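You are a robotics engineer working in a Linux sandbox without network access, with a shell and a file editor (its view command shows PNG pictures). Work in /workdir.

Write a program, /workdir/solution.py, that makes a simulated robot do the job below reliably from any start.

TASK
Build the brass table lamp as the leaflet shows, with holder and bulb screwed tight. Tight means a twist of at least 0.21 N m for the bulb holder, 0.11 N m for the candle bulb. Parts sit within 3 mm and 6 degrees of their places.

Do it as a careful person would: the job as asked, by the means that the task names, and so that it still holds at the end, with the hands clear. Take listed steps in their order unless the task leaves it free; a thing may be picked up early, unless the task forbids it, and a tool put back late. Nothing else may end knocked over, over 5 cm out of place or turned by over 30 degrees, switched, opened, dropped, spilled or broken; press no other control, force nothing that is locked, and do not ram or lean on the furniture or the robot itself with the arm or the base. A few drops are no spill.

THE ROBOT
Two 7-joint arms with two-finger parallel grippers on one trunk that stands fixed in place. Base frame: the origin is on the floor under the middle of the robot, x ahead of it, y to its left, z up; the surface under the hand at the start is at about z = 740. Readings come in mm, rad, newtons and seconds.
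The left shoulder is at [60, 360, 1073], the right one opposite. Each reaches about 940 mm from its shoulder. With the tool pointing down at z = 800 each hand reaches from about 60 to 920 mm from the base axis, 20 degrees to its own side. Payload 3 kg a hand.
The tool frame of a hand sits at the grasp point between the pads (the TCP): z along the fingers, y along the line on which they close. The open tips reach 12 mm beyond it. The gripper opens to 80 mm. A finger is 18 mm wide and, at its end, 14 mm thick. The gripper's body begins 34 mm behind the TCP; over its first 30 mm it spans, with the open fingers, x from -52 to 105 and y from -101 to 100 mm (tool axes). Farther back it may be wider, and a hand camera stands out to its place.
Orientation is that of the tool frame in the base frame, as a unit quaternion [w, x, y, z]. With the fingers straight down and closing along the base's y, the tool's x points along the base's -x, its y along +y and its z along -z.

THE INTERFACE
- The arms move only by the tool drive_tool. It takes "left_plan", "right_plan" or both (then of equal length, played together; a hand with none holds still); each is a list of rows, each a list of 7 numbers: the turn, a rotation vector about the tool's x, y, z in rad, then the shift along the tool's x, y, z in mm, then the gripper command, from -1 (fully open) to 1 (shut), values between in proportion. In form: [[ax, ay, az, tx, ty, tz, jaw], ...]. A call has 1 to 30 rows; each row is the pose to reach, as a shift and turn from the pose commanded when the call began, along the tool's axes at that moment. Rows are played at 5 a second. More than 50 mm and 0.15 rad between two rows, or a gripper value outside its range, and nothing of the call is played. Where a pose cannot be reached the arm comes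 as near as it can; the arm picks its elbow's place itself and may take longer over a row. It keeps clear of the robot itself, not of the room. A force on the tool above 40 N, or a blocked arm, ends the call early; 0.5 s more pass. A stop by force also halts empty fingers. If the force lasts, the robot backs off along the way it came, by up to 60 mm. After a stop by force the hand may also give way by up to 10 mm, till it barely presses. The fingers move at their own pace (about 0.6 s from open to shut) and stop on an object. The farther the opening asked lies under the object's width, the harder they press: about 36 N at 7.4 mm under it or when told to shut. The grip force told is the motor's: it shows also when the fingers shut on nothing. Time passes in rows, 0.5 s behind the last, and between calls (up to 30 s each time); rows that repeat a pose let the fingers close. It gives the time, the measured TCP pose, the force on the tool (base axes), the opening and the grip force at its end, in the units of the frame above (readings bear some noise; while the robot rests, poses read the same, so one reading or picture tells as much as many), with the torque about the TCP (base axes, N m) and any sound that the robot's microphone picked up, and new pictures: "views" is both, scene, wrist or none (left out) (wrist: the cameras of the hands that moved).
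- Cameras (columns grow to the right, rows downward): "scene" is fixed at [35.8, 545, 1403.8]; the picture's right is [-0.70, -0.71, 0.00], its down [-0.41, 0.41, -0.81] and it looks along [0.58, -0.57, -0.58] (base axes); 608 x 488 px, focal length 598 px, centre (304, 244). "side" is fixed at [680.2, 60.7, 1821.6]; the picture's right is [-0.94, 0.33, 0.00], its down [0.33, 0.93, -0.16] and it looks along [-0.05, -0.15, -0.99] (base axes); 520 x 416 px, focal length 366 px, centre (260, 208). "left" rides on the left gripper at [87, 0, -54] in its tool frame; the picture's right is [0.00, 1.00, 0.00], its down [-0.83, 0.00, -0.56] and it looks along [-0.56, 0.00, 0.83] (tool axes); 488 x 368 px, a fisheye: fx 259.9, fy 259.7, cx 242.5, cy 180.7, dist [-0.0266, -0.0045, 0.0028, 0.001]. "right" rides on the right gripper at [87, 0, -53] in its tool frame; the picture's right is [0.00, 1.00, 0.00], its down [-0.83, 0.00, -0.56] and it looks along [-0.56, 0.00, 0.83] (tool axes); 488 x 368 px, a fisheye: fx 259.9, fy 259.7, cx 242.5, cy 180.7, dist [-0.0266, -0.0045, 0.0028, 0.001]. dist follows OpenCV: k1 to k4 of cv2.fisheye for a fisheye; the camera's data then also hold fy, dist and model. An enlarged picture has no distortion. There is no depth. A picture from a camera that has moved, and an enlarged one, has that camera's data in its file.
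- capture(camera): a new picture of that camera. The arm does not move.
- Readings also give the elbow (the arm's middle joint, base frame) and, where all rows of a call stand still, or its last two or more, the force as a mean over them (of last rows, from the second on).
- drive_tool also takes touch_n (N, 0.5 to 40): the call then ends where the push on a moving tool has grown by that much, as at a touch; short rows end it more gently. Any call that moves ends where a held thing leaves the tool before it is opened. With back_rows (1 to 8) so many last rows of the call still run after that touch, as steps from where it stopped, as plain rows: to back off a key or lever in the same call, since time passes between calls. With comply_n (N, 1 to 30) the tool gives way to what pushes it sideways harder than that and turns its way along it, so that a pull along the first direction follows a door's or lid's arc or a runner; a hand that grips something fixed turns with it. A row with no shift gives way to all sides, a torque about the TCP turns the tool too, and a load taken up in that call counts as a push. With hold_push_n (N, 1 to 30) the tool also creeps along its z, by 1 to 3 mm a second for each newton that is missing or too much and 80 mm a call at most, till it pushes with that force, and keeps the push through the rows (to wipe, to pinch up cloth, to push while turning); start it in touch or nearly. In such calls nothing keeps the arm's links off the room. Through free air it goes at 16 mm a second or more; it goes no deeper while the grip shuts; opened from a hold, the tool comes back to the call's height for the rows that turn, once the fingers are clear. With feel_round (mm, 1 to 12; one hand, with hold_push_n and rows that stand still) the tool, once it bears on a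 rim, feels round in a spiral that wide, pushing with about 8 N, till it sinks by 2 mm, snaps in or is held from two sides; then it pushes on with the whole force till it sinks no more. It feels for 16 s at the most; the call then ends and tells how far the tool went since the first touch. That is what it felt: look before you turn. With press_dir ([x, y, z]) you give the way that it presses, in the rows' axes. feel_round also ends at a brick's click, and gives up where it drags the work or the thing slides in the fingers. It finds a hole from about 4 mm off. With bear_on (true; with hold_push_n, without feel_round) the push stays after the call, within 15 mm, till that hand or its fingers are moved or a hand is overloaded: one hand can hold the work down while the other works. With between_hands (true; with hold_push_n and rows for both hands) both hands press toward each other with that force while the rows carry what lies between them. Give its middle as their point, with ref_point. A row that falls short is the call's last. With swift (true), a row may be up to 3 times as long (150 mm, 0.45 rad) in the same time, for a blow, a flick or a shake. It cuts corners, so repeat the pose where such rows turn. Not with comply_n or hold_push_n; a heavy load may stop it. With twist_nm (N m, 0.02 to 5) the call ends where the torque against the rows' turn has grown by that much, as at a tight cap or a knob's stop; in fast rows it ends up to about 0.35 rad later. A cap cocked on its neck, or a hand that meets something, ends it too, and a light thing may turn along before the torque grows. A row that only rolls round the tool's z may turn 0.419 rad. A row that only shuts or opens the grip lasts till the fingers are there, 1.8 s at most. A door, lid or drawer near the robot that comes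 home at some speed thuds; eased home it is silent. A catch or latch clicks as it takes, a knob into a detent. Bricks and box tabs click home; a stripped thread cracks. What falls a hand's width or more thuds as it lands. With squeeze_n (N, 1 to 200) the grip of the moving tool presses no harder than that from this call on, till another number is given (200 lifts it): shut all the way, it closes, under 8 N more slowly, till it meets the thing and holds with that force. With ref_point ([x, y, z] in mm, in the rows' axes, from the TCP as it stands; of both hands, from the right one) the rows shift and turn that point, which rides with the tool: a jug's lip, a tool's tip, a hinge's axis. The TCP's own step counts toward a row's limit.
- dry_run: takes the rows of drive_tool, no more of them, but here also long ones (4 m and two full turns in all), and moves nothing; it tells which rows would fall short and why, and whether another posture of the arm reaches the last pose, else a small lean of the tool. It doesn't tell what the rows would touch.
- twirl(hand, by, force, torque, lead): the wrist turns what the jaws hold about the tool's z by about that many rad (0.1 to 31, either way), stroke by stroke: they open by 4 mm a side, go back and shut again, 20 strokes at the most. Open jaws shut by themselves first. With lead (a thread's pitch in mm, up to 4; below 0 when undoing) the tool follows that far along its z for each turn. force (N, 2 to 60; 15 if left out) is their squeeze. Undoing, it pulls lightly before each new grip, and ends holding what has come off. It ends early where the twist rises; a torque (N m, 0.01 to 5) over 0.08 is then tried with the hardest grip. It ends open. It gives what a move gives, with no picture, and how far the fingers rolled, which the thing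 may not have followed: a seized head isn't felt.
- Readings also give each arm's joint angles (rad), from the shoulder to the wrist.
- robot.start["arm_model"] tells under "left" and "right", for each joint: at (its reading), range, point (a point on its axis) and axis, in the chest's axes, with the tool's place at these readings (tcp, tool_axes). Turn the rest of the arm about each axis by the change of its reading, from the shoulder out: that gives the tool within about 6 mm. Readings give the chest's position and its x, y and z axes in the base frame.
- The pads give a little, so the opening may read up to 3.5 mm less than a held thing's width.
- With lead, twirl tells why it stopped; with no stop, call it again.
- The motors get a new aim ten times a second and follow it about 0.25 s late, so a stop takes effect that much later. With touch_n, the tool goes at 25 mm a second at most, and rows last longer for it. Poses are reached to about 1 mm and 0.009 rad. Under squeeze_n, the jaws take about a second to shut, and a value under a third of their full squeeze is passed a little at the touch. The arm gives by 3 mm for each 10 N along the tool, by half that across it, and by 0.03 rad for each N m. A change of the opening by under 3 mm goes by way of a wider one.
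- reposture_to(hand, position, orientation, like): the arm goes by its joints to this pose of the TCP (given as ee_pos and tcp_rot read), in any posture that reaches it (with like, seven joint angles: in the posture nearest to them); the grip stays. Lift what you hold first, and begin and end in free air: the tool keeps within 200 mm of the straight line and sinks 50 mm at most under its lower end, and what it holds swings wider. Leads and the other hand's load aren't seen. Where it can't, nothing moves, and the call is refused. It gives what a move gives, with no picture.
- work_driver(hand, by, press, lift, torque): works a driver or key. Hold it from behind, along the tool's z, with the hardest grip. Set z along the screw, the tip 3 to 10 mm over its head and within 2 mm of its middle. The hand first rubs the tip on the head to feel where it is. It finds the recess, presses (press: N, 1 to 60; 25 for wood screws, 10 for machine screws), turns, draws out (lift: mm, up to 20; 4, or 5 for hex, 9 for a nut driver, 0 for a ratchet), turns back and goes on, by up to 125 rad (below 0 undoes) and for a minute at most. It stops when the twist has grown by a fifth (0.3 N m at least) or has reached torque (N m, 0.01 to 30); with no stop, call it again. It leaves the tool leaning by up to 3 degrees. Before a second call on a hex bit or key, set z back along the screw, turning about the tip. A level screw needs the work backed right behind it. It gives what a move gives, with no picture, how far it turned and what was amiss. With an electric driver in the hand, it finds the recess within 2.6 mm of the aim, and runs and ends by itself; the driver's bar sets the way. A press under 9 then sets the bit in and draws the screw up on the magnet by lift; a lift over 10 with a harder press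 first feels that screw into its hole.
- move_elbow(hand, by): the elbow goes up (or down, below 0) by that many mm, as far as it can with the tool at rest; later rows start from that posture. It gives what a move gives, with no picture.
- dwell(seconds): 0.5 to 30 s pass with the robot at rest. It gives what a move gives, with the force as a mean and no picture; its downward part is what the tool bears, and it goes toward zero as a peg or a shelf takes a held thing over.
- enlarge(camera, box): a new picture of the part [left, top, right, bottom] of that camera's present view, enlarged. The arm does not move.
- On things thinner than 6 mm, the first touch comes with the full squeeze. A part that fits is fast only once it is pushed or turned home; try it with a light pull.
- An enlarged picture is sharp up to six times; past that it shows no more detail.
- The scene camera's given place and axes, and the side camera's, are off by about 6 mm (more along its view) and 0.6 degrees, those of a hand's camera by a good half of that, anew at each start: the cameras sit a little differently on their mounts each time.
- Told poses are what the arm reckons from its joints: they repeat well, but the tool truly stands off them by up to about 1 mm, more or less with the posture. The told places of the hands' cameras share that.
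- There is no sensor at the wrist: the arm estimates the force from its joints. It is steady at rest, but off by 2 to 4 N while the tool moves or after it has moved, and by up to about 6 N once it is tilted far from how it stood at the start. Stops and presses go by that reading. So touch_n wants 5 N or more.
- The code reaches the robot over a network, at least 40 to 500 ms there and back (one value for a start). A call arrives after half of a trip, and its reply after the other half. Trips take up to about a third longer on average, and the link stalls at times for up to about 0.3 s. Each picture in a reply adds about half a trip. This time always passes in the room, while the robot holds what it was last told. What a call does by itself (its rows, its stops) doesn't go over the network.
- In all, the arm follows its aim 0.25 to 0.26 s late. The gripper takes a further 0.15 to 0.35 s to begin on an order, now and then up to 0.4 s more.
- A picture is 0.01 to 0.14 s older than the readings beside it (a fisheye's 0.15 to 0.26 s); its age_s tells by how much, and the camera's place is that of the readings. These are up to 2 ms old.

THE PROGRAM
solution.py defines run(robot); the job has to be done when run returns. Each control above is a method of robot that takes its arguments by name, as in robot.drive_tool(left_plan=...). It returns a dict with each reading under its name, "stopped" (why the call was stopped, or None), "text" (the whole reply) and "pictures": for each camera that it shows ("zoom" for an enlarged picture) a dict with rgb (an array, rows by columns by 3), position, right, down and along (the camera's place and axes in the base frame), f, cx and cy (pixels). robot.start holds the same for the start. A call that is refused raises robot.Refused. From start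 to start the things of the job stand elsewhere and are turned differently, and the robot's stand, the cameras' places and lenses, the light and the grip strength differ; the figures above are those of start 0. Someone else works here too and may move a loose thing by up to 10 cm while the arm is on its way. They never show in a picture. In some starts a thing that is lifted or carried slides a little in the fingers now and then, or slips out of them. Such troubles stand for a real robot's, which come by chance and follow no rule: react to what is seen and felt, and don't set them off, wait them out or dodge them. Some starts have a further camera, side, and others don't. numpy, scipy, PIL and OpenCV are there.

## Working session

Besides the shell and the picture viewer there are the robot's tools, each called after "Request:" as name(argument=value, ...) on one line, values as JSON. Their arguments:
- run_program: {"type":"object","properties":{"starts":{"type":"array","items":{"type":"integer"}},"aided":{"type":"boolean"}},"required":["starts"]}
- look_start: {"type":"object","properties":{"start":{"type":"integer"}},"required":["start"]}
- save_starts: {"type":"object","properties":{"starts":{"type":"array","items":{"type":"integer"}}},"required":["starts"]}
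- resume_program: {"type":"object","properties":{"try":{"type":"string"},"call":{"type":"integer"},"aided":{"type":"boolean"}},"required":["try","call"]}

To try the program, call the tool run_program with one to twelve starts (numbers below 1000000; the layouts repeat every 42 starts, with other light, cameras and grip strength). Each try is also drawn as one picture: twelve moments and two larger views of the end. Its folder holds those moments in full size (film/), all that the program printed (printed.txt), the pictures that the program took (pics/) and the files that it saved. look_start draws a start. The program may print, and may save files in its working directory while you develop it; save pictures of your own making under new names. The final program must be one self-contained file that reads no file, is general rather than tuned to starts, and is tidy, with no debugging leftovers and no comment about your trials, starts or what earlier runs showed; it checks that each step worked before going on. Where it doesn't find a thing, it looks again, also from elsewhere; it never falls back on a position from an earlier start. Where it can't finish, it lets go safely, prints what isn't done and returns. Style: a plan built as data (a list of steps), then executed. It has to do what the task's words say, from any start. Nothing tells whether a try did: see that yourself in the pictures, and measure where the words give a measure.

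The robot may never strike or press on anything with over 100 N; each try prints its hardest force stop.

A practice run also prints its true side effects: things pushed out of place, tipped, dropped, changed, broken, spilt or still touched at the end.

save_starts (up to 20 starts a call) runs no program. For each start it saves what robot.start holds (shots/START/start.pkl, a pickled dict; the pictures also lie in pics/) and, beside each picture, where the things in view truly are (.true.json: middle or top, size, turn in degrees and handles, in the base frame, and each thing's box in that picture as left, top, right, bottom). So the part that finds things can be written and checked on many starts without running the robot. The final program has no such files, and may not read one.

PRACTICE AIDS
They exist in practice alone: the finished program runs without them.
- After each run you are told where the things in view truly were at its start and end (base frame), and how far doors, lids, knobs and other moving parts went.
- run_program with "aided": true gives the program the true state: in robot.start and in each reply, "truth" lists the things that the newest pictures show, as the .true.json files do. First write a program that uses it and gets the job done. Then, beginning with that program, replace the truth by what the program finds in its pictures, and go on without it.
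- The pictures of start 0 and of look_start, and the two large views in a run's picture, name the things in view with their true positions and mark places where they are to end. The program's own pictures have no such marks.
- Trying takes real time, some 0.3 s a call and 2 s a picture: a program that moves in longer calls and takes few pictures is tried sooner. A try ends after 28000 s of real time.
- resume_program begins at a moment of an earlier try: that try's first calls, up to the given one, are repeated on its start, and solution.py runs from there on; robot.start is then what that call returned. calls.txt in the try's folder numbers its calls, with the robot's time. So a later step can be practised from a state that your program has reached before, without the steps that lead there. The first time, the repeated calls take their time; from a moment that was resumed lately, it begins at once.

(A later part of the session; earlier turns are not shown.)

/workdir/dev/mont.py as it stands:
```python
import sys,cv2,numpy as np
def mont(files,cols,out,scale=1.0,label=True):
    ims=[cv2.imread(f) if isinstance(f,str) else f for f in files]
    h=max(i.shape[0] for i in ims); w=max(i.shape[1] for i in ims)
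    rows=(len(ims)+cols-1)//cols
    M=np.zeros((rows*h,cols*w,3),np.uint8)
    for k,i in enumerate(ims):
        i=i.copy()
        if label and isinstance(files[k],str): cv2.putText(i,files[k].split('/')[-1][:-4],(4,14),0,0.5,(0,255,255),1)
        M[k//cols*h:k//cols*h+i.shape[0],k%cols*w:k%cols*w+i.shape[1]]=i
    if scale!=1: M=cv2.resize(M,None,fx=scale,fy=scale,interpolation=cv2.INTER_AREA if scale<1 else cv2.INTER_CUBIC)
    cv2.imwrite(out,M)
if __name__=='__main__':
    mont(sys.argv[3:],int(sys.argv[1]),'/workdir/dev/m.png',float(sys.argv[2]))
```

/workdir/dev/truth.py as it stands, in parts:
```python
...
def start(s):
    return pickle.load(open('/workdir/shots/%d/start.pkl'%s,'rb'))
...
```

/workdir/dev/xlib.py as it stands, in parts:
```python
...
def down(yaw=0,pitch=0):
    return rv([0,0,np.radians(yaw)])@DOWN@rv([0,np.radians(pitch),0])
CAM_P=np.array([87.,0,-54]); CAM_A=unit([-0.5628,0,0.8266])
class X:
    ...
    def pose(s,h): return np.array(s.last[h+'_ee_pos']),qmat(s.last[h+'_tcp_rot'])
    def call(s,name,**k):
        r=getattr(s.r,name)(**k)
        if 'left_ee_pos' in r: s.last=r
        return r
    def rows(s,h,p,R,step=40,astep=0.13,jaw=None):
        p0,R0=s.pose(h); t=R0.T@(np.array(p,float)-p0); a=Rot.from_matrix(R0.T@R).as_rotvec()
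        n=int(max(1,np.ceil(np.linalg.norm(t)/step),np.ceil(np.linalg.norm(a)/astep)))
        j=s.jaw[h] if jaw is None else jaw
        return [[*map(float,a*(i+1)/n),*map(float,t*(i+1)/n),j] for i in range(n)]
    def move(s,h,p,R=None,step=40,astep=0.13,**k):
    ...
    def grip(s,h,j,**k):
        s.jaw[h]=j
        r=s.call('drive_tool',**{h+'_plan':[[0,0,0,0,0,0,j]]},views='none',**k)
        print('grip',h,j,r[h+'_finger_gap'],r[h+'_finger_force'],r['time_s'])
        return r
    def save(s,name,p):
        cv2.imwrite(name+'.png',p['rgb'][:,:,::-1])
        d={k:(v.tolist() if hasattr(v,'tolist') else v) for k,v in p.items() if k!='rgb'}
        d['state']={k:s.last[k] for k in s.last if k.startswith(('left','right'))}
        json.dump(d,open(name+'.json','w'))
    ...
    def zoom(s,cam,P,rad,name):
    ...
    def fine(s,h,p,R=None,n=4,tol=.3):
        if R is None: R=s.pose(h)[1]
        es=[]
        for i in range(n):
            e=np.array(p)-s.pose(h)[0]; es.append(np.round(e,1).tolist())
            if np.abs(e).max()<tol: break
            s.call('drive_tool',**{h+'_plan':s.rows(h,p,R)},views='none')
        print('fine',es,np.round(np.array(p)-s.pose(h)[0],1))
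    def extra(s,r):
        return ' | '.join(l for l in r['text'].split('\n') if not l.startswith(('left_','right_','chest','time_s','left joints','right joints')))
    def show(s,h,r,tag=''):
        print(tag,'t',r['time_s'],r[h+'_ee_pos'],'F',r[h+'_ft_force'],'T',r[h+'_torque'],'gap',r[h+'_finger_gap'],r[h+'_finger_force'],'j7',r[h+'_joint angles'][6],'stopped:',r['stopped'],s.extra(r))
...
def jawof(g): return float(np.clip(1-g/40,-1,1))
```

```bash
cd /workdir/runs/008_start1; grep -E "^==|^grip|^down|^feel|^open|^fine|sound|thud|^\{" printed.txt | cut -c1-200; python3 ../../dev/mont.py 5 0.7 foot_a.png foot_b.png collar_over.png collar_on.png column_over.png column_on.png cup_over.png cup_on.png holder_over.png holder_on.png
```

```text
== lamp collar 30 10.392951998091691
fine [[0.4, 0.3, 0.1], [-0.8, -0.4, -0.1], [0.1, 0.0, 0.2]] [0.1 0.  0.2]
grip left 1 25.8 39.9 20.5
fine [[-0.7, 0.1, -0.2], [-0.2, -0.9, 0.1], [0.7, 0.5, -0.3], [-0.5, -0.2, -0.2]] [0.4 0.1 0.5]
down t 36.9 [506.3, 3.1, 869.9] F [1.0, 1.3, 1.6] T [0.11, 0.18, 0.02] gap 25.8 39.9 j7 0.956 stopped: None 
grip left -0.55 61.7 0.1 38.4
open t 38.4 [506.4, 3.1, 870.0] F [-0.1, 1.2, 2.0] T [0.13, 0.09, 0.0] gap 61.7 0.1 j7 0.956 stopped: None 
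{'name': 'lamp foot', 'centre': [506.0, 3.0, 821.0], 'size': [124.0, 124.0, 161.0], 'yaw': 32.0, 'tilt': 0, 'foot_top_z': [740.0, 901.0]}
{'name': 'lamp collar', 'centre': [506.0, 3.0, 775.0], 'size': [48.0, 48.0, 22.0], 'yaw': 23.0, 'tilt': 0, 'foot_top_z': [764.0, 786.0]}
== fluted column 0 53.25410782277739
fine [[0.5, -0.4, 0.6], [0.0, 0.3, 0.8], [-0.1, -0.1, -0.6], [-0.2, -0.1, 0.5]] [-0.4  0.1 -0.9]
grip left 1 25.8 39.6 55.7
fine [[0.3, -0.3, -0.5], [0.4, -0.4, -0.3], [-0.5, 0.4, 0.2], [-0.2, -0.2, 0.5]] [ 0.  -0.5  0. ]
down t 72.8 [506.2, 2.9, 870.1] F [-0.3, -0.9, -0.5] T [0.25, 0.05, 0.09] gap 25.8 40.1 j7 0.923 stopped: None 
grip left -0.10000000000000009 43.9 0.1 74.3
open t 74.3 [506.2, 3.0, 870.2] F [0.0, -0.3, -0.4] T [0.14, 0.13, 0.19] gap 43.9 0.1 j7 0.922 stopped: None 
{'name': 'lamp foot', 'centre': [506.0, 3.0, 821.0], 'size': [124.0, 124.0, 161.0], 'yaw': 32.0, 'tilt': 0, 'foot_top_z': [740.0, 901.0]}
{'name': 'fluted column', 'centre': [507.0, 3.0, 814.0], 'size': [30.0, 30.0, 56.0], 'yaw': 37.0, 'tilt': 0, 'foot_top_z': [786.0, 842.0]}
== china bead -20 29.43128403182069
fine [[-0.8, 0.1, -0.3], [0.7, -0.5, -0.3], [0.1, 0.2, 0.7], [-0.7, 0.1, -0.4]] [ 0.2  0.6 -0.5]
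grip left 1 32.5 39.2 93.2
fine [[-0.3, 0.2, 0.5], [0.0, 0.3, 0.2]] [0.  0.3 0.2]
down t 104.7 [505.8, 2.6, 916.5] F [1.2, 0.1, 1.2] T [0.19, 0.16, 0.14] gap 32.5 39.4 j7 0.813 stopped: stopped in row 3 (left hand): the force on the tool changed by as much as was asked; the command
feel t 113.2 [504.3, 3.1, 867.8] F [2.2, -3.2, -1.7] T [0.18, -0.14, 0.01] gap 32.5 39.8 j7 0.857 stopped: stopped in row 3 (left hand): it sank and bears again, or is held from two sides; the command
down t 114.6 [504.4, 3.2, 867.4] F [0.0, -0.7, -0.3] T [0.18, 0.03, 0.13] gap 32.5 39.8 j7 0.855 stopped: stopped in row 3 (left hand): the force on the tool changed by as much as was asked; the comma
grip left -0.25 50.4 0.0 116.1
open t 116.1 [503.8, 3.9, 867.2] F [-0.4, -0.8, 0.5] T [0.27, -0.11, 0.09] gap 50.4 0.0 j7 0.855 stopped: None 
{'name': 'lamp foot', 'centre': [506.0, 3.0, 821.0], 'size': [124.0, 124.0, 161.0], 'yaw': 32.0, 'tilt': 0, 'foot_top_z': [740.0, 901.0]}
{'name': 'china bead', 'centre': [506.0, 4.0, 855.0], 'size': [36.0, 36.0, 26.0], 'yaw': -24.0, 'tilt': 0, 'foot_top_z': [842.0, 868.0]}
== wooden sleeve 90 20.999999999999993
fine [[0.2, -1.0, 0.6], [-0.2, -0.2, 0.0]] [-0.2 -0.2  0. ]
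grip left 1 19.9 40.0 131.9
fine [[0.6, -0.3, -0.1], [-0.9, -0.1, 0.1], [0.6, 0.1, 0.3], [-0.2, -0.4, -0.1]] [ 0.4  0.2 -0.3]
down t 149.6 [506.0, 2.4, 884.0] F [0.7, -1.1, 0.0] T [0.32, -0.03, -0.02] gap 19.9 40.5 j7 0.874 stopped: stopped in row 12 (left hand): the force on the tool changed by as much as was asked; the com
grip left 0.09999999999999998 35.9 0.1 151.0
open t 151.0 [506.0, 2.4, 883.9] F [0.7, -1.1, 0.0] T [0.24, -0.01, 0.01] gap 35.9 0.1 j7 0.876 stopped: None 
{'name': 'lamp foot', 'centre': [506.0, 3.0, 821.0], 'size': [124.0, 124.0, 161.0], 'yaw': 32.0, 'tilt': 0, 'foot_top_z': [740.0, 901.0]}
{'name': 'wooden sleeve', 'centre': [506.0, 3.0, 878.0], 'size': [22.0, 22.0, 20.0], 'yaw': -24.0, 'tilt': 0, 'foot_top_z': [868.0, 888.0]}
== brass cup 0 50.92150822589606
fine [[0.1, -0.9, -0.1], [-0.4, 0.2, -0.2], [-0.3, 0.2, -0.2], [0.7, -0.5, 0.3]] [0.  0.4 0.2]
grip right 1 56.3 40.1 169.5
fine [[-0.1, 0.1, -0.2]] [-0.1  0.1 -0.2]
down t 179.6 [505.5, 3.6, 901.9] F [-1.0, -0.6, 2.2] T [0.01, -0.11, 0.1] gap 56.3 40.2 j7 0.82 stopped: stopped in row 6 (right hand): the force on the tool changed by as much as was asked; the comma
grip right -0.8 72.2 0.1 181.0
open t 181.0 [506.3, 2.8, 902.0] F [-0.7, -0.8, 1.5] T [0.02, -0.08, 0.09] gap 72.2 0.1 j7 0.819 stopped: None 
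{'name': 'lamp foot', 'centre': [506.0, 3.0, 821.0], 'size': [124.0, 124.0, 161.0], 'yaw': 32.0, 'tilt': 0, 'foot_top_z': [740.0, 901.0]}
{'name': 'brass cup', 'centre': [507.0, 3.0, 895.0], 'size': [58.0, 57.0, 15.0], 'yaw': -103.0, 'tilt': 0, 'foot_top_z': [888.0, 903.0]}
== bulb holder -70 21.999999999999993
fine [[0.7, -0.2, -0.4], [-0.6, 0.3, 0.8], [-0.1, -0.3, -0.4], [0.5, 0.0, -0.2]] [-0.4 -0.3  0.3]
grip right 1 29.0 40.1 198.7
fine [[0.1, 0.3, 0.4], [-0.6, 0.2, 0.2], [-0.6, 0.3, 0.2], [0.7, -0.1, -0.6]] [ 0.  -0.7  0.2]
down t 213.0 [506.3, 3.2, 930.7] F [0.4, 1.2, 0.2] T [-0.19, -0.07, -0.01] gap 29.0 40.2 j7 0.838 stopped: stopped in row 4 (right hand): the force on the tool changed by as much as was asked; the com
{'name': 'lamp foot', 'centre': [506.0, 3.0, 821.0], 'size': [124.0, 124.0, 161.0], 'yaw': 32.0, 'tilt': 0, 'foot_top_z': [740.0, 901.0]}
{'name': 'bulb holder', 'centre': [506.0, 3.0, 914.0], 'size': [30.0, 30.0, 40.0], 'yaw': -45.0, 'tilt': 0, 'foot_top_z': [894.0, 934.0]}
```

View /workdir/dev/m.png

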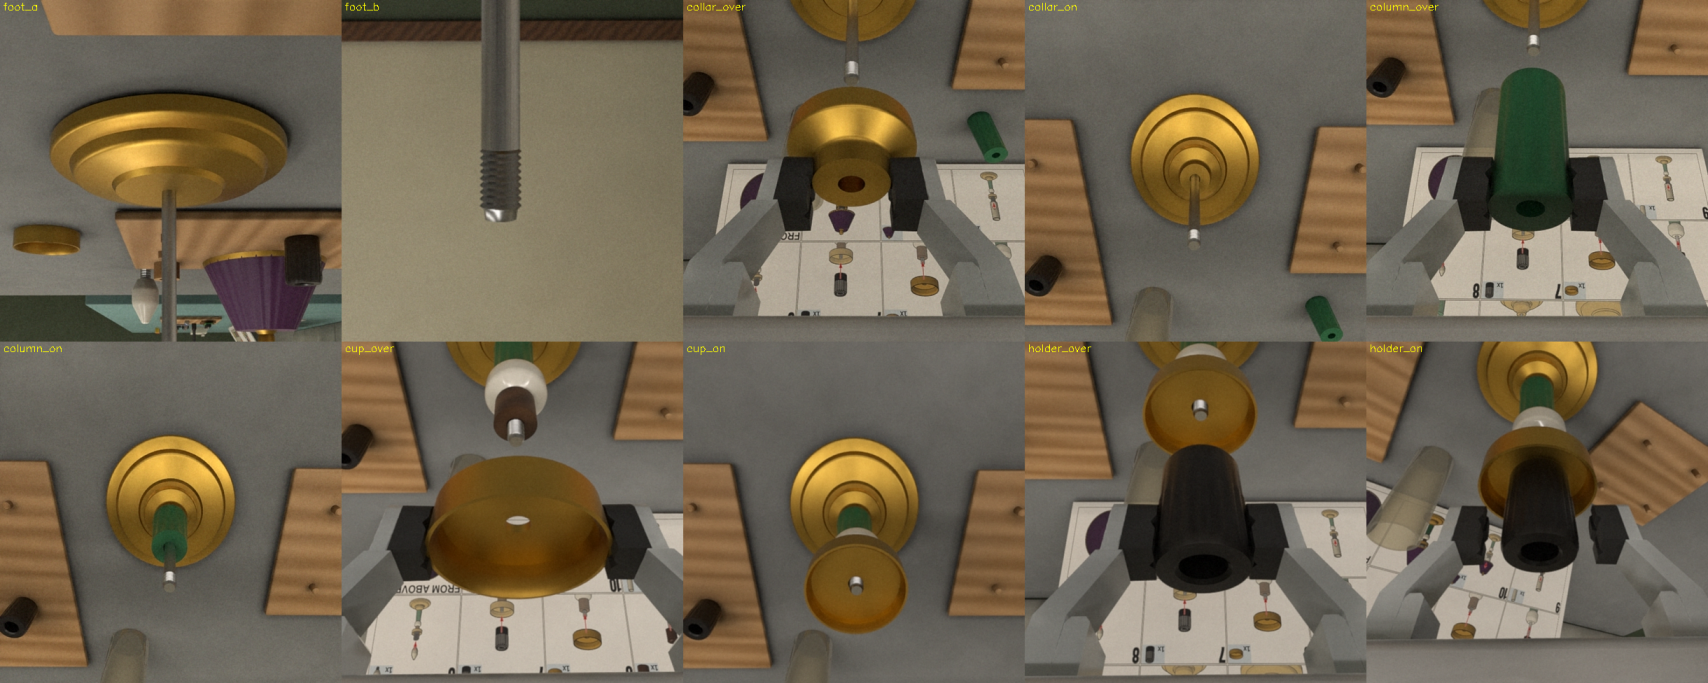

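```bash
cd /workdir
tail -3 runs/008_start1/calls.txt
cat > dev/x4.py <<'E'
def run(robot):
    h='right'
    r=robot.dwell(seconds=.5); x=X(robot); x.last=r
    def tr(r):
        for u in r.get('truth',[]):
            if u['name'] in('bulb holder','lamp foot','brass cup','candle bulb'): print(u['name'],u['centre'],u['yaw'],u['tilt'],u['foot_top_z'])
    for i in range(3):
        r=x.call('twirl',hand=h,by=20,force=15,lead=1.25,torque=.3); x.show(h,r,'twirl')
        r=robot.capture(camera='right'); tr(r)
        if 'twist' in x.last['text']: break
    print(x.last['text'])
E
cat dev/xlib.py dev/x4.py > solution.py
```

```text
123 213.0 s drive_tool
124 267.7 s twirl
125 268.0 s enlarge
```

Request:
resume_program(try="runs/008_start1", call=125, aided=true)

```text
start 1: the program ran to its end; ended at 336 s after 3 calls; force stops 0; side effects: none; picture: runs/009_start1/film.png
truly, at the start (base frame, mm): lamp foot middle [506.0, 3.0, 821.0], turned 32.0 degrees; lamp collar middle [707.0, 240.0, 751.0], turned 49.0 degrees; fluted column middle [686.0, 162.0, 768.0], turned 37.0 degrees; china bead middle [564.0, 393.0, 753.0], turned -43.0 degrees; wooden sleeve middle [592.0, 318.0, 750.0], turned 64.0 degrees; brass cup middle [396.0, -183.0, 747.0], turned -102.0 degrees; glass chimney middle [681.0, -50.0, 796.0], turned 7.0 degrees; pleated shade middle [607.0, -282.0, 797.0], turned -9.0 degrees; bulb holder middle [619.0, -165.0, 770.0], turned -148.0 degrees; candle bulb middle [475.0, -363.0, 775.0], turned -3.0 degrees; peg board middle [550.0, 200.0, 751.0], turned -90.0 degrees; parts board middle [590.0, -215.0, 754.0], turned -90.0 degrees; leaflet middle [861.0, 38.0, 873.0], turned -90.0 degrees
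truly, at the end (base frame, mm): lamp foot middle [506.0, 3.0, 821.0], turned 32.0 degrees; lamp collar middle [506.0, 3.0, 775.0], turned 23.0 degrees; fluted column middle [507.0, 3.0, 814.0], turned 37.0 degrees; china bead middle [506.0, 4.0, 855.0], turned -24.0 degrees; wooden sleeve middle [506.0, 3.0, 878.0], turned -24.0 degrees; brass cup middle [507.0, 3.0, 895.0], turned -103.0 degrees; glass chimney middle [681.0, -50.0, 796.0], turned 7.0 degrees; pleated shade middle [607.0, -282.0, 797.0], turned -9.0 degrees; bulb holder middle [506.0, 3.0, 912.0], turned -95.0 degrees; candle bulb middle [475.0, -363.0, 775.0], turned -3.0 degrees; peg board middle [550.0, 200.0, 751.0], turned -90.0 degrees; parts board middle [590.0, -215.0, 754.0], turned -90.0 degrees; leaflet middle [861.0, 38.0, 873.0], turned -90.0 degrees
twirl t 335.5 [507.1, 3.2, 927.1] F [-0.6, -0.5, 2.0] T [0.03, -0.07, 0.07] gap 44.5 0.0 j7 1.089 stopped: the twist at the wrist rose to the torque asked for fingers rolled: 13.439 | strokes: 7 | stopped: the twist at the wrist rose to the torque asked for
lamp foot [506.0, 3.0, 821.0] 32.0 0 [740.0, 901.0]
brass cup [507.0, 3.0, 895.0] -103.0 0 [888.0, 903.0]
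bulb holder [506.0, 3.0, 912.0] -95.0 0 [892.0, 932.0]
candle bulb [475.0, -363.0, 775.0] -3.0 0 [740.0, 810.0]
time_s: 335.5
left_ee_pos: [450.2, 349.5, 1099.4]
left_tcp_rot: [-0.002, -0.002, 1.0, -0.003]
left_ft_force: [0.6, 0.8, -1.3]
left_mean force: [0.63, 0.74, -1.34]
left_torque: [-0.09, -0.05, 0.05]
left_finger_gap: 35.9
left_finger_force: 0.1
left_joint angles: [-0.103, -0.51, 0.113, 2.501, 0.066, 1.152, -0.028]
left_elbow: [-21.1, 342.0, 1389.0]
right_ee_pos: [507.1, 3.2, 927.1]
right_tcp_rot: [0.0, 0.172, 0.985, -0.006]
right_ft_force: [-0.6, -0.5, 2.0]
right_mean force: [-0.75, -0.54, 1.58]
right_torque: [0.03, -0.07, 0.07]
right_finger_gap: 44.5
right_finger_force: 0.0
right_joint angles: [0.492, 0.279, 0.195, 2.103, -0.087, 0.777, 1.089]
right_elbow: [198.0, -268.1, 1355.0]
chest position: [0.1, 0.0, 1072.9]
chest axes: [[1.0, 0.0, 0.0], [0.0, 1.0, 0.0], [0.0, 0.0, 1.0]]
fingers rolled: 13.439
strokes: 7
stopped: the twist at the wrist rose to the torque asked for
```

```bash
cd /workdir; tail -3 runs/009_start1/calls.txt
cat > dev/x4.py <<'E'
def run(robot):
    h='right'
    r=robot.dwell(seconds=.5); x=X(robot); x.last=r
    def tr():
        r=robot.capture(camera='right')
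        return [(u['name'][:6],u['yaw']) for u in r.get('truth',[]) if u['name'] in('bulb holder','lamp foot','brass cup')]
    print(r[h+'_torque'])
    r=x.grip(h,1); print(r[h+'_torque'])
    def turn(a,t=False):
        r=x.call('drive_tool',right_plan=[[0,0,a,0,0,0,1]]*2,views='none')
        R=x.pose(h)[1]; print('%5.2f'%a,'yaw %.1f'%np.degrees(np.arctan2(R[1,1],R[0,1])),'Tz',r[h+'_torque'][2],r[h+'_ft_force'],r['stopped'],x.extra(r),tr() if t else '')
    for i in range(14): turn(-.08,i%2)
    for i in range(30): turn(.08,i%2)
E
cat dev/xlib.py dev/x4.py > solution.py
```

```text
126 269.6 s dwell
127 335.5 s twirl
128 335.9 s capture
```

Request:
resume_program(try="runs/009_start1", call=127, aided=true)

```text
start 1: the program ran to its end; ended at 408 s after 68 calls; force stops 0; side effects: lamp holder is still touched; picture: runs/010_start1/film.png
truly, at the start (base frame, mm): lamp foot middle [506.0, 3.0, 821.0], turned 32.0 degrees; lamp collar middle [707.0, 240.0, 751.0], turned 49.0 degrees; fluted column middle [686.0, 162.0, 768.0], turned 37.0 degrees; china bead middle [564.0, 393.0, 753.0], turned -43.0 degrees; wooden sleeve middle [592.0, 318.0, 750.0], turned 64.0 degrees; brass cup middle [396.0, -183.0, 747.0], turned -102.0 degrees; glass chimney middle [681.0, -50.0, 796.0], turned 7.0 degrees; pleated shade middle [607.0, -282.0, 797.0], turned -9.0 degrees; bulb holder middle [619.0, -165.0, 770.0], turned -148.0 degrees; candle bulb middle [475.0, -363.0, 775.0], turned -3.0 degrees; peg board middle [550.0, 200.0, 751.0], turned -90.0 degrees; parts board middle [590.0, -215.0, 754.0], turned -90.0 degrees; leaflet middle [861.0, 38.0, 873.0], turned -90.0 degrees
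truly, at the end (base frame, mm): lamp foot middle [507.0, 3.0, 821.0], turned -2.0 degrees; lamp collar middle [507.0, 4.0, 775.0], turned -11.0 degrees; fluted column middle [507.0, 3.0, 814.0], turned 2.0 degrees; china bead middle [507.0, 4.0, 855.0], turned -59.0 degrees; wooden sleeve middle [507.0, 3.0, 878.0], turned -59.0 degrees; brass cup middle [507.0, 3.0, 895.0], turned -138.0 degrees; glass chimney middle [681.0, -50.0, 796.0], turned 7.0 degrees; pleated shade middle [607.0, -282.0, 797.0], turned -9.0 degrees; bulb holder middle [507.0, 3.0, 912.0], turned -144.0 degrees; candle bulb middle [475.0, -363.0, 775.0], turned -3.0 degrees; peg board middle [550.0, 200.0, 751.0], turned -90.0 degrees; parts board middle [590.0, -215.0, 754.0], turned -90.0 degrees; leaflet middle [861.0, 38.0, 873.0], turned -90.0 degrees
mp f', 33.0), ('brass ', -102.0), ('bulb h', -40.0)]
-0.08 yaw 129.9 Tz -0.03 [-1.5, 0.4, 1.4] None  
-0.08 yaw 134.4 Tz 0.12 [-1.7, -1.3, -0.9] None  [('lamp f', 33.0), ('brass ', -102.0), ('bulb h', -31.0)]
 0.08 yaw 129.9 Tz 0.02 [-1.5, -1.4, -0.1] None  
 0.08 yaw 125.4 Tz 0.0 [-1.5, -2.2, -0.3] None  [('lamp f', 33.0), ('brass ', -102.0), ('bulb h', -40.0)]
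 0.08 yaw 120.7 Tz -0.05 [-1.3, -0.7, -0.5] None  
 0.08 yaw 116.5 Tz 0.06 [-1.2, 0.2, -0.7] None  [('lamp f', 33.0), ('brass ', -102.0), ('bulb h', -49.0)]
 0.08 yaw 111.6 Tz 0.17 [-0.4, 0.7, -0.6] None  
 0.08 yaw 107.3 Tz 0.02 [0.1, 0.4, 0.7] None  [('lamp f', 33.0), ('brass ', -103.0), ('bulb h', -58.0)]
 0.08 yaw 102.5 Tz 0.03 [-1.0, 1.1, -0.3] None  
 0.08 yaw 98.0 Tz 0.2 [-1.6, 0.8, -0.1] None  [('lamp f', 33.0), ('brass ', -103.0), ('bulb h', -67.0)]
 0.08 yaw 93.3 Tz 0.03 [-1.7, -1.5, -0.3] None  
 0.08 yaw 88.9 Tz 0.17 [-1.2, -0.4, -0.4] None  [('lamp f', 33.0), ('brass ', -103.0), ('bulb h', -76.0)]
 0.08 yaw 84.4 Tz 0.07 [-0.5, 0.4, 0.0] None  
 0.08 yaw 80.0 Tz 0.26 [0.4, -1.0, -0.6] None  [('lamp f', 32.0), ('brass ', -103.0), ('bulb h', -85.0)]
 0.08 yaw 75.4 Tz 0.27 [-0.6, -0.9, 1.0] None  
 0.08 yaw 70.7 Tz 0.33 [-1.3, -0.2, 0.8] None  [('lamp f', 32.0), ('brass ', -103.0), ('bulb h', -95.0)]
 0.08 yaw 66.6 Tz 0.35 [0.2, -1.0, -0.4] None  
 0.08 yaw 61.9 Tz 0.25 [-1.5, 0.3, 0.0] None  [('lamp f', 32.0), ('brass ', -104.0), ('bulb h', -103.0)]
 0.08 yaw 57.4 Tz 0.38 [0.3, -0.4, 0.5] None  
 0.08 yaw 52.5 Tz 0.15 [-1.7, -0.8, 0.1] None  [('lamp f', 28.0), ('brass ', -108.0), ('bulb h', -111.0)]
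 0.08 yaw 47.9 Tz 0.12 [1.4, 1.2, 1.1] None  
 0.08 yaw 43.6 Tz 0.25 [0.3, 0.0, 1.1] None  [('lamp f', 21.0), ('brass ', -116.0), ('bulb h', -119.0)]
 0.08 yaw 39.2 Tz 0.22 [-0.2, 0.2, 1.1] None  
 0.08 yaw 34.5 Tz 0.23 [-1.1, 0.9, 1.3] None  [('lamp f', 13.0), ('brass ', -123.0), ('bulb h', -128.0)]
 0.08 yaw 30.0 Tz 0.33 [0.4, 0.7, 0.9] None  
 0.08 yaw 25.4 Tz 0.2 [0.5, -0.3, 1.2] None  [('lamp f', 6.0), ('brass ', -131.0), ('bulb h', -136.0)]
 0.08 yaw 20.7 Tz 0.3 [-1.9, -0.9, 2.6] None  
 0.08 yaw 16.0 Tz 0.25 [-1.3, 1.6, 1.9] None  [('lamp f', -1.0), ('brass ', -138.0), ('bulb h', -143.0)]
 0.08 yaw 11.3 Tz 0.2 [-1.1, -2.4, 1.4] None  
 0.08 yaw 6.8 Tz 0.21 [-2.4, -0.9, 1.0] None  [('lamp f', -2.0), ('brass ', -138.0), ('bulb h', -144.0)]
 0.08 yaw 2.3 Tz 0.18 [-1.4, 1.1, 1.7] None  
 0.08 yaw -2.5 Tz 0.12 [-2.6, 1.6, 1.1] None  [('lamp f', -2.0), ('brass ', -138.0), ('bulb h', -144.0)]
```

```bash
cd /workdir; head -18 runs/010_start1/printed.txt | cut -c1-130
cat > dev/x4.py <<'E'
def run(robot):
    h='right'
    r=robot.dwell(seconds=.5); x=X(robot); x.last=r
    def tr():
        r=robot.capture(camera='right'); d={u['name']:u['yaw'] for u in r['truth']}
        return 'foot %d rel %d'%(d['lamp foot'],(d['bulb holder']-d['lamp foot']+270)%360-270)
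    def yaw():
        R=x.pose(h)[1]; return np.degrees(np.arctan2(R[1,1],R[0,1]))
    r=x.grip(h,1); y0=yaw()
    def turn(a,step,**k):
        n=int(np.ceil(abs(a)/step))
        return x.call('drive_tool',right_plan=[[0,0,a*(i+1)/n,0,0,0,1] for i in range(n)],views='none',**k)
    for tw in (.05,.1,.15,.2,.25,.3,.35,.4,.1,.15,.2,.25,.3):
        turn(-np.radians(y0+55-yaw()),.1); a=tr()
        r=turn(.1,.05); t0=r[h+'_torque'][2]
        r=turn(1.2,.04,twist_nm=tw)
        print(tw,a,'->',tr(),'dyaw %.1f'%(yaw()-y0),t0,r[h+'_torque'][2],(r['stopped'] or '')[:70])
E
cat dev/xlib.py dev/x4.py > solution.py
```

```text
[0.03, -0.06, 0.04]
grip right 1 28.6 40.3 338.5
[0.06, -0.07, 0.01]
-0.08 yaw 74.4 Tz -0.08 [0.6, -0.7, 2.6] None  
-0.08 yaw 79.1 Tz -0.11 [-1.4, 0.4, 1.6] None  [('lamp f', 33.0), ('brass ', -103.0), ('bulb h', -87.0)]
-0.08 yaw 83.7 Tz -0.17 [-1.6, -0.2, 0.0] None  
-0.08 yaw 88.3 Tz -0.11 [-0.6, 0.4, 1.2] None  [('lamp f', 33.0), ('brass ', -103.0), ('bulb h', -77.0)]
-0.08 yaw 93.0 Tz -0.12 [0.4, 0.0, 1.5] None  
-0.08 yaw 97.5 Tz -0.14 [-0.4, 0.8, 1.0] None  [('lamp f', 33.0), ('brass ', -102.0), ('bulb h', -68.0)]
-0.08 yaw 102.2 Tz -0.03 [-0.5, 0.8, 1.0] None  
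-0.08 yaw 107.0 Tz 0.0 [0.0, -0.7, 0.7] None  [('lamp f', 33.0), ('brass ', -102.0), ('bulb h', -59.0)]
-0.08 yaw 111.6 Tz 0.02 [-1.2, 0.7, 1.3] None  
-0.08 yaw 116.1 Tz -0.08 [-1.8, 0.9, 0.9] None  [('lamp f', 33.0), ('brass ', -102.0), ('bulb h', -49.0)]
-0.08 yaw 120.6 Tz -0.04 [-1.7, -0.6, 0.9] None  
-0.08 yaw 125.2 Tz 0.02 [-1.5, -1.2, 1.8] None  [('lamp f', 33.0), ('brass ', -102.0), ('bulb h', -40.0)]
-0.08 yaw 129.9 Tz -0.03 [-1.5, 0.4, 1.4] None  
-0.08 yaw 134.4 Tz 0.12 [-1.7, -1.3, -0.9] None  [('lamp f', 33.0), ('brass ', -102.0), ('bulb h', -31.0)]
 0.08 yaw 129.9 Tz 0.02 [-1.5, -1.4, -0.1] None  
```

Request:
resume_program(try="runs/009_start1", call=127, aided=true)

```text
start 1: the program ran to its end; ended at 460 s after 67 calls; force stops 0; side effects: lamp holder is still touched; picture: runs/011_start1/film.png
truly, at the start (base frame, mm): lamp foot middle [506.0, 3.0, 821.0], turned 32.0 degrees; lamp collar middle [707.0, 240.0, 751.0], turned 49.0 degrees; fluted column middle [686.0, 162.0, 768.0], turned 37.0 degrees; china bead middle [564.0, 393.0, 753.0], turned -43.0 degrees; wooden sleeve middle [592.0, 318.0, 750.0], turned 64.0 degrees; brass cup middle [396.0, -183.0, 747.0], turned -102.0 degrees; glass chimney middle [681.0, -50.0, 796.0], turned 7.0 degrees; pleated shade middle [607.0, -282.0, 797.0], turned -9.0 degrees; bulb holder middle [619.0, -165.0, 770.0], turned -148.0 degrees; candle bulb middle [475.0, -363.0, 775.0], turned -3.0 degrees; peg board middle [550.0, 200.0, 751.0], turned -90.0 degrees; parts board middle [590.0, -215.0, 754.0], turned -90.0 degrees; leaflet middle [861.0, 38.0, 873.0], turned -90.0 degrees
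truly, at the end (base frame, mm): lamp foot middle [506.0, 3.0, 821.0], turned 32.0 degrees; lamp collar middle [506.0, 3.0, 775.0], turned 22.0 degrees; fluted column middle [507.0, 2.0, 814.0], turned 36.0 degrees; china bead middle [506.0, 4.0, 855.0], turned -27.0 degrees; wooden sleeve middle [506.0, 3.0, 878.0], turned -31.0 degrees; brass cup middle [507.0, 2.0, 895.0], turned -114.0 degrees; glass chimney middle [681.0, -50.0, 796.0], turned 7.0 degrees; pleated shade middle [607.0, -282.0, 797.0], turned -9.0 degrees; bulb holder middle [506.0, 3.0, 912.0], turned -92.0 degrees; candle bulb middle [475.0, -363.0, 775.0], turned -3.0 degrees; peg board middle [550.0, 200.0, 751.0], turned -90.0 degrees; parts board middle [590.0, -215.0, 754.0], turned -90.0 degrees; leaflet middle [861.0, 38.0, 873.0], turned -90.0 degrees
grip right 1 28.6 40.3 338.5
0.05 foot 32 rel -72 -> foot 32 rel -79 dyaw 48.2 0.05 -0.07 stopped in row 3 (right hand): the torque grew by the amount asked; th
0.1 foot 32 rel -73 -> foot 32 rel -81 dyaw 46.3 0.08 0.13 stopped in row 3 (right hand): the torque grew by the amount asked; th
0.15 foot 32 rel -72 -> foot 32 rel -101 dyaw 25.9 0.03 -0.07 stopped in row 11 (right hand): the torque grew by the amount asked; t
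0.2 foot 32 rel -72 -> foot 32 rel -120 dyaw 7.6 0.12 -0.01 stopped in row 19 (right hand): the torque grew by the amount asked; t
0.25 foot 32 rel -72 -> foot 32 rel -126 dyaw 1.2 0.06 -0.2 stopped in row 22 (right hand): the torque grew by the amount asked; t
0.3 foot 32 rel -72 -> foot 32 rel -110 dyaw 16.5 0.03 -0.01 stopped in row 15 (right hand): the torque grew by the amount asked; t
0.35 foot 32 rel -72 -> foot 32 rel -126 dyaw 1.3 -0.11 -0.18 stopped in row 22 (right hand): the torque grew by the amount asked; t
0.4 foot 32 rel -72 -> foot 32 rel -131 dyaw -4.0 -0.06 -0.34 stopped in row 24 (right hand): the torque grew by the amount asked; t
0.1 foot 32 rel -71 -> foot 32 rel -88 dyaw 38.9 -0.02 0.01 stopped in row 6 (right hand): the torque grew by the amount asked; th
0.15 foot 32 rel -71 -> foot 32 rel -107 dyaw 19.7 -0.15 -0.08 stopped in row 14 (right hand): the torque grew by the amount asked; t
0.2 foot 32 rel -72 -> foot 32 rel -112 dyaw 14.4 -0.18 -0.05 stopped in row 16 (right hand): the torque grew by the amount asked; t
0.25 foot 32 rel -71 -> foot 32 rel -93 dyaw 33.9 0.02 0.16 stopped in row 8 (right hand): the torque grew by the amount asked; th
0.3 foot 32 rel -72 -> foot 32 rel -125 dyaw 2.1 -0.06 -0.07 stopped in row 22 (right hand): the torque grew by the amount asked; t
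```

```bash
cd /workdir; 
cat > dev/x4.py <<'E'
def run(robot):
    h='right'
    r=robot.dwell(seconds=.5); x=X(robot); x.last=r
    def tr(n='bulb holder',m='lamp foot'):
        r=robot.capture(camera='right'); d={u['name']:u for u in r['truth']}
        return 'foot %d rel %d z %s'%(d[m]['yaw'],(d[n]['yaw']-d[m]['yaw']+270)%360-270,d[n]['foot_top_z'])
    def turn(a,step,**k):
        n=int(np.ceil(abs(a)/step))
        return x.call('drive_tool',right_plan=[[0,0,a*(i+1)/n,0,0,0,1] for i in range(n)],views='none',**k)
    for tw in (.25,.3,.3,.35,.4):
        x.grip(h,1); turn(-1.6,.14); a=tr()
        r=x.call('twirl',hand=h,by=5,force=15,lead=1.25,torque=tw)
        print(tw,a,'->',tr(),r['time_s'],x.extra(r))
    F=[506,3]
    x.jaw[h]=jawof(48); x.move(h,[*F,1040]); x.move(h,[475,-363,1040],down(0)); p=np.array([475,-363,782.])
    x.move(h,p+[0,0,50],down(0)); x.move(h,p,down(0),step=8); x.grip(h,1,squeeze_n=20); x.move(h,[475,-363,1040],down(0))
    x.move(h,[506.3,3,1040],down(0)); x.move(h,[506.3,3,980],down(0)); x.fine(h,[506.3,3,980],down(0))
    r=x.move(h,[506.3,3,950],down(0),step=3,touch_n=6); x.show(h,r); print(tr('candle bulb','bulb holder'))
    r=x.call('twirl',hand=h,by=6.28,force=15,lead=2.8,torque=.15); x.show(h,r); print(tr('candle bulb','bulb holder'))
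    for i in range(2):
        if r['stopped']: break
        r=x.call('twirl',hand=h,by=20,force=15,lead=2.8,torque=.15); x.show(h,r); print(tr('candle bulb','bulb holder'))
    x.grip(h,1,squeeze_n=200)
    for i in range(22):
        r=turn(.1,.05); print(r[h+'_torque'][2],x.extra(r),tr('candle bulb','bulb holder'),tr())
E
cat dev/xlib.py dev/x4.py > solution.py
```

```text
(no output)
```

Request:
resume_program(try="runs/009_start1", call=127, aided=true)

```text
start 1: the program ran to its end; ended at 665 s after 111 calls; force stops 0; side effects: lamp bulb is still touched; picture: runs/012_start1/film.png
truly, at the start (base frame, mm): lamp foot middle [506.0, 3.0, 821.0], turned 32.0 degrees; lamp collar middle [707.0, 240.0, 751.0], turned 49.0 degrees; fluted column middle [686.0, 162.0, 768.0], turned 37.0 degrees; china bead middle [564.0, 393.0, 753.0], turned -43.0 degrees; wooden sleeve middle [592.0, 318.0, 750.0], turned 64.0 degrees; brass cup middle [396.0, -183.0, 747.0], turned -102.0 degrees; glass chimney middle [681.0, -50.0, 796.0], turned 7.0 degrees; pleated shade middle [607.0, -282.0, 797.0], turned -9.0 degrees; bulb holder middle [619.0, -165.0, 770.0], turned -148.0 degrees; candle bulb middle [475.0, -363.0, 775.0], turned -3.0 degrees; peg board middle [550.0, 200.0, 751.0], turned -90.0 degrees; parts board middle [590.0, -215.0, 754.0], turned -90.0 degrees; leaflet middle [861.0, 38.0, 873.0], turned -90.0 degrees
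truly, at the end (base frame, mm): lamp foot middle [505.0, 1.0, 821.0], turned -55.0 degrees; lamp collar middle [505.0, 1.0, 775.0], turned -65.0 degrees; fluted column middle [505.0, 0.0, 814.0], turned -51.0 degrees; china bead middle [506.0, 1.0, 855.0], turned -113.0 degrees; wooden sleeve middle [505.0, 1.0, 878.0], turned -113.0 degrees; brass cup middle [505.0, 0.0, 895.0], turned 167.0 degrees; glass chimney middle [681.0, -50.0, 796.0], turned 7.0 degrees; pleated shade middle [607.0, -282.0, 797.0], turned -9.0 degrees; bulb holder middle [505.0, 1.0, 912.0], turned 161.0 degrees; candle bulb middle [505.0, 1.0, 951.0], turned -140.0 degrees; peg board middle [550.0, 200.0, 751.0], turned -90.0 degrees; parts board middle [590.0, -215.0, 754.0], turned -90.0 degrees; leaflet middle [861.0, 38.0, 873.0], turned -90.0 degrees
801 stopped: stopped in row 5 (right hand): the force on the tool changed by as much as was asked; the commanded pose now lies on the row's line, as far along as the tool got stopped in row 5 (right hand): the force on the tool changed by as much as was asked; the commanded pose now lies on the row's line, as far along as the tool got
foot -113 rel -250 z [928.0, 998.0]
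 t 542.0 [506.9, 3.5, 968.5] F [1.0, -0.1, -0.1] T [-0.13, -0.02, -0.05] gap 49.4 0.0 j7 0.771 stopped: None fingers rolled: 6.283 | strokes: 3
foot -113 rel -250 z [922.0, 992.0]
 t 608.9 [505.8, 3.0, 962.6] F [-0.2, 1.3, 1.5] T [-0.23, -0.08, -0.04] gap 48.3 0.1 j7 0.539 stopped: the twist at the wrist rose to the torque asked for fingers rolled: 12.776 | strokes: 6 | stopped: the twist at the wrist rose to the torque asked for
foot -113 rel 69 z [916.0, 986.0]
grip right 1 30.9 39.8 611.5
0.21  foot -113 rel 64 z [916.0, 986.0] foot 20 rel -133 z [892.0, 932.0]
0.45  foot -114 rel 59 z [916.0, 986.0] foot 20 rel -134 z [892.0, 932.0]
0.43  foot -118 rel 60 z [916.0, 986.0] foot 20 rel -138 z [892.0, 932.0]
0.4  foot -118 rel 59 z [916.0, 986.0] foot 20 rel -138 z [892.0, 932.0]
0.48  foot -122 rel 60 z [916.0, 986.0] foot 17 rel -139 z [892.0, 932.0]
0.63  foot -126 rel 59 z [916.0, 986.0] foot 13 rel -140 z [892.0, 932.0]
0.31  foot -131 rel 60 z [916.0, 986.0] foot 9 rel -140 z [892.0, 932.0]
0.34  foot -137 rel 60 z [916.0, 986.0] foot 4 rel -141 z [892.0, 932.0]
0.36  foot -141 rel 59 z [916.0, 986.0] foot -1 rel -140 z [892.0, 932.0]
0.28  foot -147 rel 60 z [916.0, 986.0] foot -6 rel -141 z [892.0, 932.0]
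0.41  foot -152 rel 60 z [916.0, 986.0] foot -11 rel -141 z [892.0, 932.0]
0.44  foot -157 rel 59 z [916.0, 986.0] foot -16 rel -141 z [892.0, 932.0]
0.5  foot -163 rel 60 z [916.0, 986.0] foot -21 rel -142 z [892.0, 932.0]
0.29  foot -168 rel 59 z [916.0, 986.0] foot -26 rel -142 z [892.0, 932.0]
0.31  foot -174 rel 60 z [916.0, 986.0] foot -31 rel -143 z [892.0, 932.0]
0.55  foot -179 rel 60 z [916.0, 986.0] foot -37 rel -142 z [892.0, 932.0]
0.48  foot 179 rel 59 z [916.0, 986.0] foot -38 rel -143 z [892.0, 932.0]
0.35  foot 177 rel 59 z [916.0, 986.0] foot -40 rel -143 z [892.0, 932.0]
0.27  foot 175 rel 60 z [916.0, 986.0] foot -42 rel -143 z [892.0, 932.0]
0.39  foot 171 rel 60 z [916.0, 986.0] foot -45 rel -144 z [892.0, 932.0]
0.21  foot 166 rel 60 z [916.0, 986.0] foot -50 rel -144 z [892.0, 932.0]
0.17  foot 161 rel 59 z [916.0, 986.0] foot -55 rel -144 z [892.0, 932.0]
```

```bash
cd /workdir; grep -v "^move" runs/012_start1/printed.txt | cut -c1-250
```

```text
grip right 1 28.6 40.3 338.5
0.25 foot 32 rel -35 z [892.0, 932.0] -> foot 32 rel -128 z [892.0, 932.0] 367.4 fingers rolled: 1.501 | strokes: 4 | stopped: the twist at the wrist rose to the torque asked for
grip right 1 28.6 40.1 369.9
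0.3 foot 32 rel -36 z [892.0, 932.0] -> foot 24 rel -132 z [892.0, 932.0] 395.3 fingers rolled: 4.992 | strokes: 3
grip right 1 28.8 40.5 397.8
0.3 foot 24 rel -43 z [892.0, 932.0] -> foot 24 rel -129 z [892.0, 932.0] 424.6 fingers rolled: 1.1 | strokes: 4 | stopped: the twist at the wrist rose to the torque asked for
grip right 1 28.6 39.8 427.2
0.35 foot 24 rel -40 z [892.0, 932.0] -> foot 22 rel -135 z [892.0, 932.0] 458.9 fingers rolled: 4.311 | strokes: 4 | stopped: the twist at the wrist rose to the torque asked for
grip right 1 28.6 40.2 461.0
0.4 foot 22 rel -44 z [892.0, 932.0] -> foot 20 rel -133 z [892.0, 932.0] 486.3 fingers rolled: 4.992 | strokes: 3
grip right 1 31.5 19.1 498.4
fine [[0.4, 0.3, -0.3], [0.3, 0.4, 0.1], [-0.6, -0.2, 0.4], [0.4, 0.3, 0.1]] [0.3 0.4 0.2]
 t 511.4 [506.0, 3.2, 970.3] F [-0.6, -0.2, -0.2] T [-0.08, 0.01, -0.02] gap 31.5 19.2 j7 0.801 stopped: stopped in row 5 (right hand): the force on the tool changed by as much as was asked; the commanded pose now lies on the row's line, as far along
foot -113 rel -250 z [928.0, 998.0]
 t 542.0 [506.9, 3.5, 968.5] F [1.0, -0.1, -0.1] T [-0.13, -0.02, -0.05] gap 49.4 0.0 j7 0.771 stopped: None fingers rolled: 6.283 | strokes: 3
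foot -113 rel -250 z [922.0, 992.0]
 t 608.9 [505.8, 3.0, 962.6] F [-0.2, 1.3, 1.5] T [-0.23, -0.08, -0.04] gap 48.3 0.1 j7 0.539 stopped: the twist at the wrist rose to the torque asked for fingers rolled: 12.776 | strokes: 6 | stopped: the twist at the wrist rose to the torque asked 
foot -113 rel 69 z [916.0, 986.0]
grip right 1 30.9 39.8 611.5
0.21  foot -113 rel 64 z [916.0, 986.0] foot 20 rel -133 z [892.0, 932.0]
0.45  foot -114 rel 59 z [916.0, 986.0] foot 20 rel -134 z [892.0, 932.0]
0.43  foot -118 rel 60 z [916.0, 986.0] foot 20 rel -138 z [892.0, 932.0]
0.4  foot -118 rel 59 z [916.0, 986.0] foot 20 rel -138 z [892.0, 932.0]
0.48  foot -122 rel 60 z [916.0, 986.0] foot 17 rel -139 z [892.0, 932.0]
0.63  foot -126 rel 59 z [916.0, 986.0] foot 13 rel -140 z [892.0, 932.0]
0.31  foot -131 rel 60 z [916.0, 986.0] foot 9 rel -140 z [892.0, 932.0]
0.34  foot -137 rel 60 z [916.0, 986.0] foot 4 rel -141 z [892.0, 932.0]
0.36  foot -141 rel 59 z [916.0, 986.0] foot -1 rel -140 z [892.0, 932.0]
0.28  foot -147 rel 60 z [916.0, 986.0] foot -6 rel -141 z [892.0, 932.0]
0.41  foot -152 rel 60 z [916.0, 986.0] foot -11 rel -141 z [892.0, 932.0]
0.44  foot -157 rel 59 z [916.0, 986.0] foot -16 rel -141 z [892.0, 932.0]
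0.5  foot -163 rel 60 z [916.0, 986.0] foot -21 rel -142 z [892.0, 932.0]
0.29  foot -168 rel 59 z [916.0, 986.0] foot -26 rel -142 z [892.0, 932.0]
0.31  foot -174 rel 60 z [916.0, 986.0] foot -31 rel -143 z [892.0, 932.0]
0.55  foot -179 rel 60 z [916.0, 986.0] foot -37 rel -142 z [892.0, 932.0]
0.48  foot 179 rel 59 z [916.0, 986.0] foot -38 rel -143 z [892.0, 932.0]
0.35  foot 177 rel 59 z [916.0, 986.0] foot -40 rel -143 z [892.0, 932.0]
0.27  foot 175 rel 60 z [916.0, 986.0] foot -42 rel -143 z [892.0, 932.0]
0.39  foot 171 rel 60 z [916.0, 986.0] foot -45 rel -144 z [892.0, 932.0]
0.21  foot 166 rel 60 z [916.0, 986.0] foot -50 rel -144 z [892.0, 932.0]
0.17  foot 161 rel 59 z [916.0, 986.0] foot -55 rel -144 z [892.0, 932.0]
```

```bash
cd /workdir
cat > dev/x5.py <<'E'
def both(x,L,R):
    a=x.rows('left',*L); b=x.rows('right',*R); n=max(len(a),len(b))
    f=lambda r:[[v*(i+1)/n for v in r[-1][:6]]+[r[-1][6]] for i in range(n)]
    return x.call('drive_tool',left_plan=f(a),right_plan=f(b),views='wrist')
def at(c,yaw,pitch):
    R=down(yaw,pitch); return np.array(c,float)-R@CAM_P,R
def run(robot):
    x=X(robot); T={t['name']:t for t in robot.start['truth']}
    k=0
    for cx,pitch,yl,yr in [(470,20,380,-130),(470,20,130,-380),(640,10,130,-380),(640,10,380,-130)]:
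        r=both(x,at([cx,yl,1140],0,pitch),at([cx,yr,1140],0,pitch))
        for h in('left','right'):
            x.save('s%d_%s'%(k,h),r['pictures'][h])
            x.save('z%d_%s'%(k,h),robot.enlarge(camera=h,box=[112,0,372,260])['pictures']['zoom'])
        k+=1
    if not FULL: return
    F=np.array(T['lamp foot']['centre']); F[2]=770
    for h,sg in(('left',1),('right',-1)):
        o='right' if sg>0 else 'left'
        x.move(o,[400,-sg*420,1100],down(0))
        for i,(yaw,pitch,z) in enumerate([(40,0,960),(-40,0,1080),(-80,25,1000),(-80,-20,1000),(-120,0,960),(-190,0,1080)]):
            R=down(sg*yaw,pitch); x.move(h,F-R[:,2]*(z-770)/-R[2,2],down(sg*(yaw+40)) if 0 else R)
            x.zoom(h,F+[0,0,20],85,'c%d_%s'%(i,h))
        x.move(h,[F[0],F[1],1080],down(-sg*90)); x.move(h,[F[0],F[1],1080],down(0))
        for n,t in T.items():
            c=np.array(t['centre'])
            if 'board' in n or n in('leaflet','lamp foot') or (c[1]>0)!=(sg>0): continue
            for i,dy in enumerate((-80,80)):
                x.move(h,[min(c[0]-30,740),c[1]+dy,980],down(0)); x.zoom(h,c,max(t['size'])*.6+18,'p_%s_%d'%(n.split()[1],i))
        x.move(h,[500,sg*300,1080],down(0))
    r=robot.dry_run(left_plan=[[0,0,0,-300,-300,200,-1],[0,0,0,-500,-300,300,-1],[0,0,-2.5,-200,-300,300,-1]]); print(r)
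    r=robot.dry_run(left_plan=[[0,0,0,-100,-300,200,-1]]); print(r)
E
(cat dev/xlib.py dev/x5.py; echo "FULL=True") > solution.py
```

```text
(no output)
```

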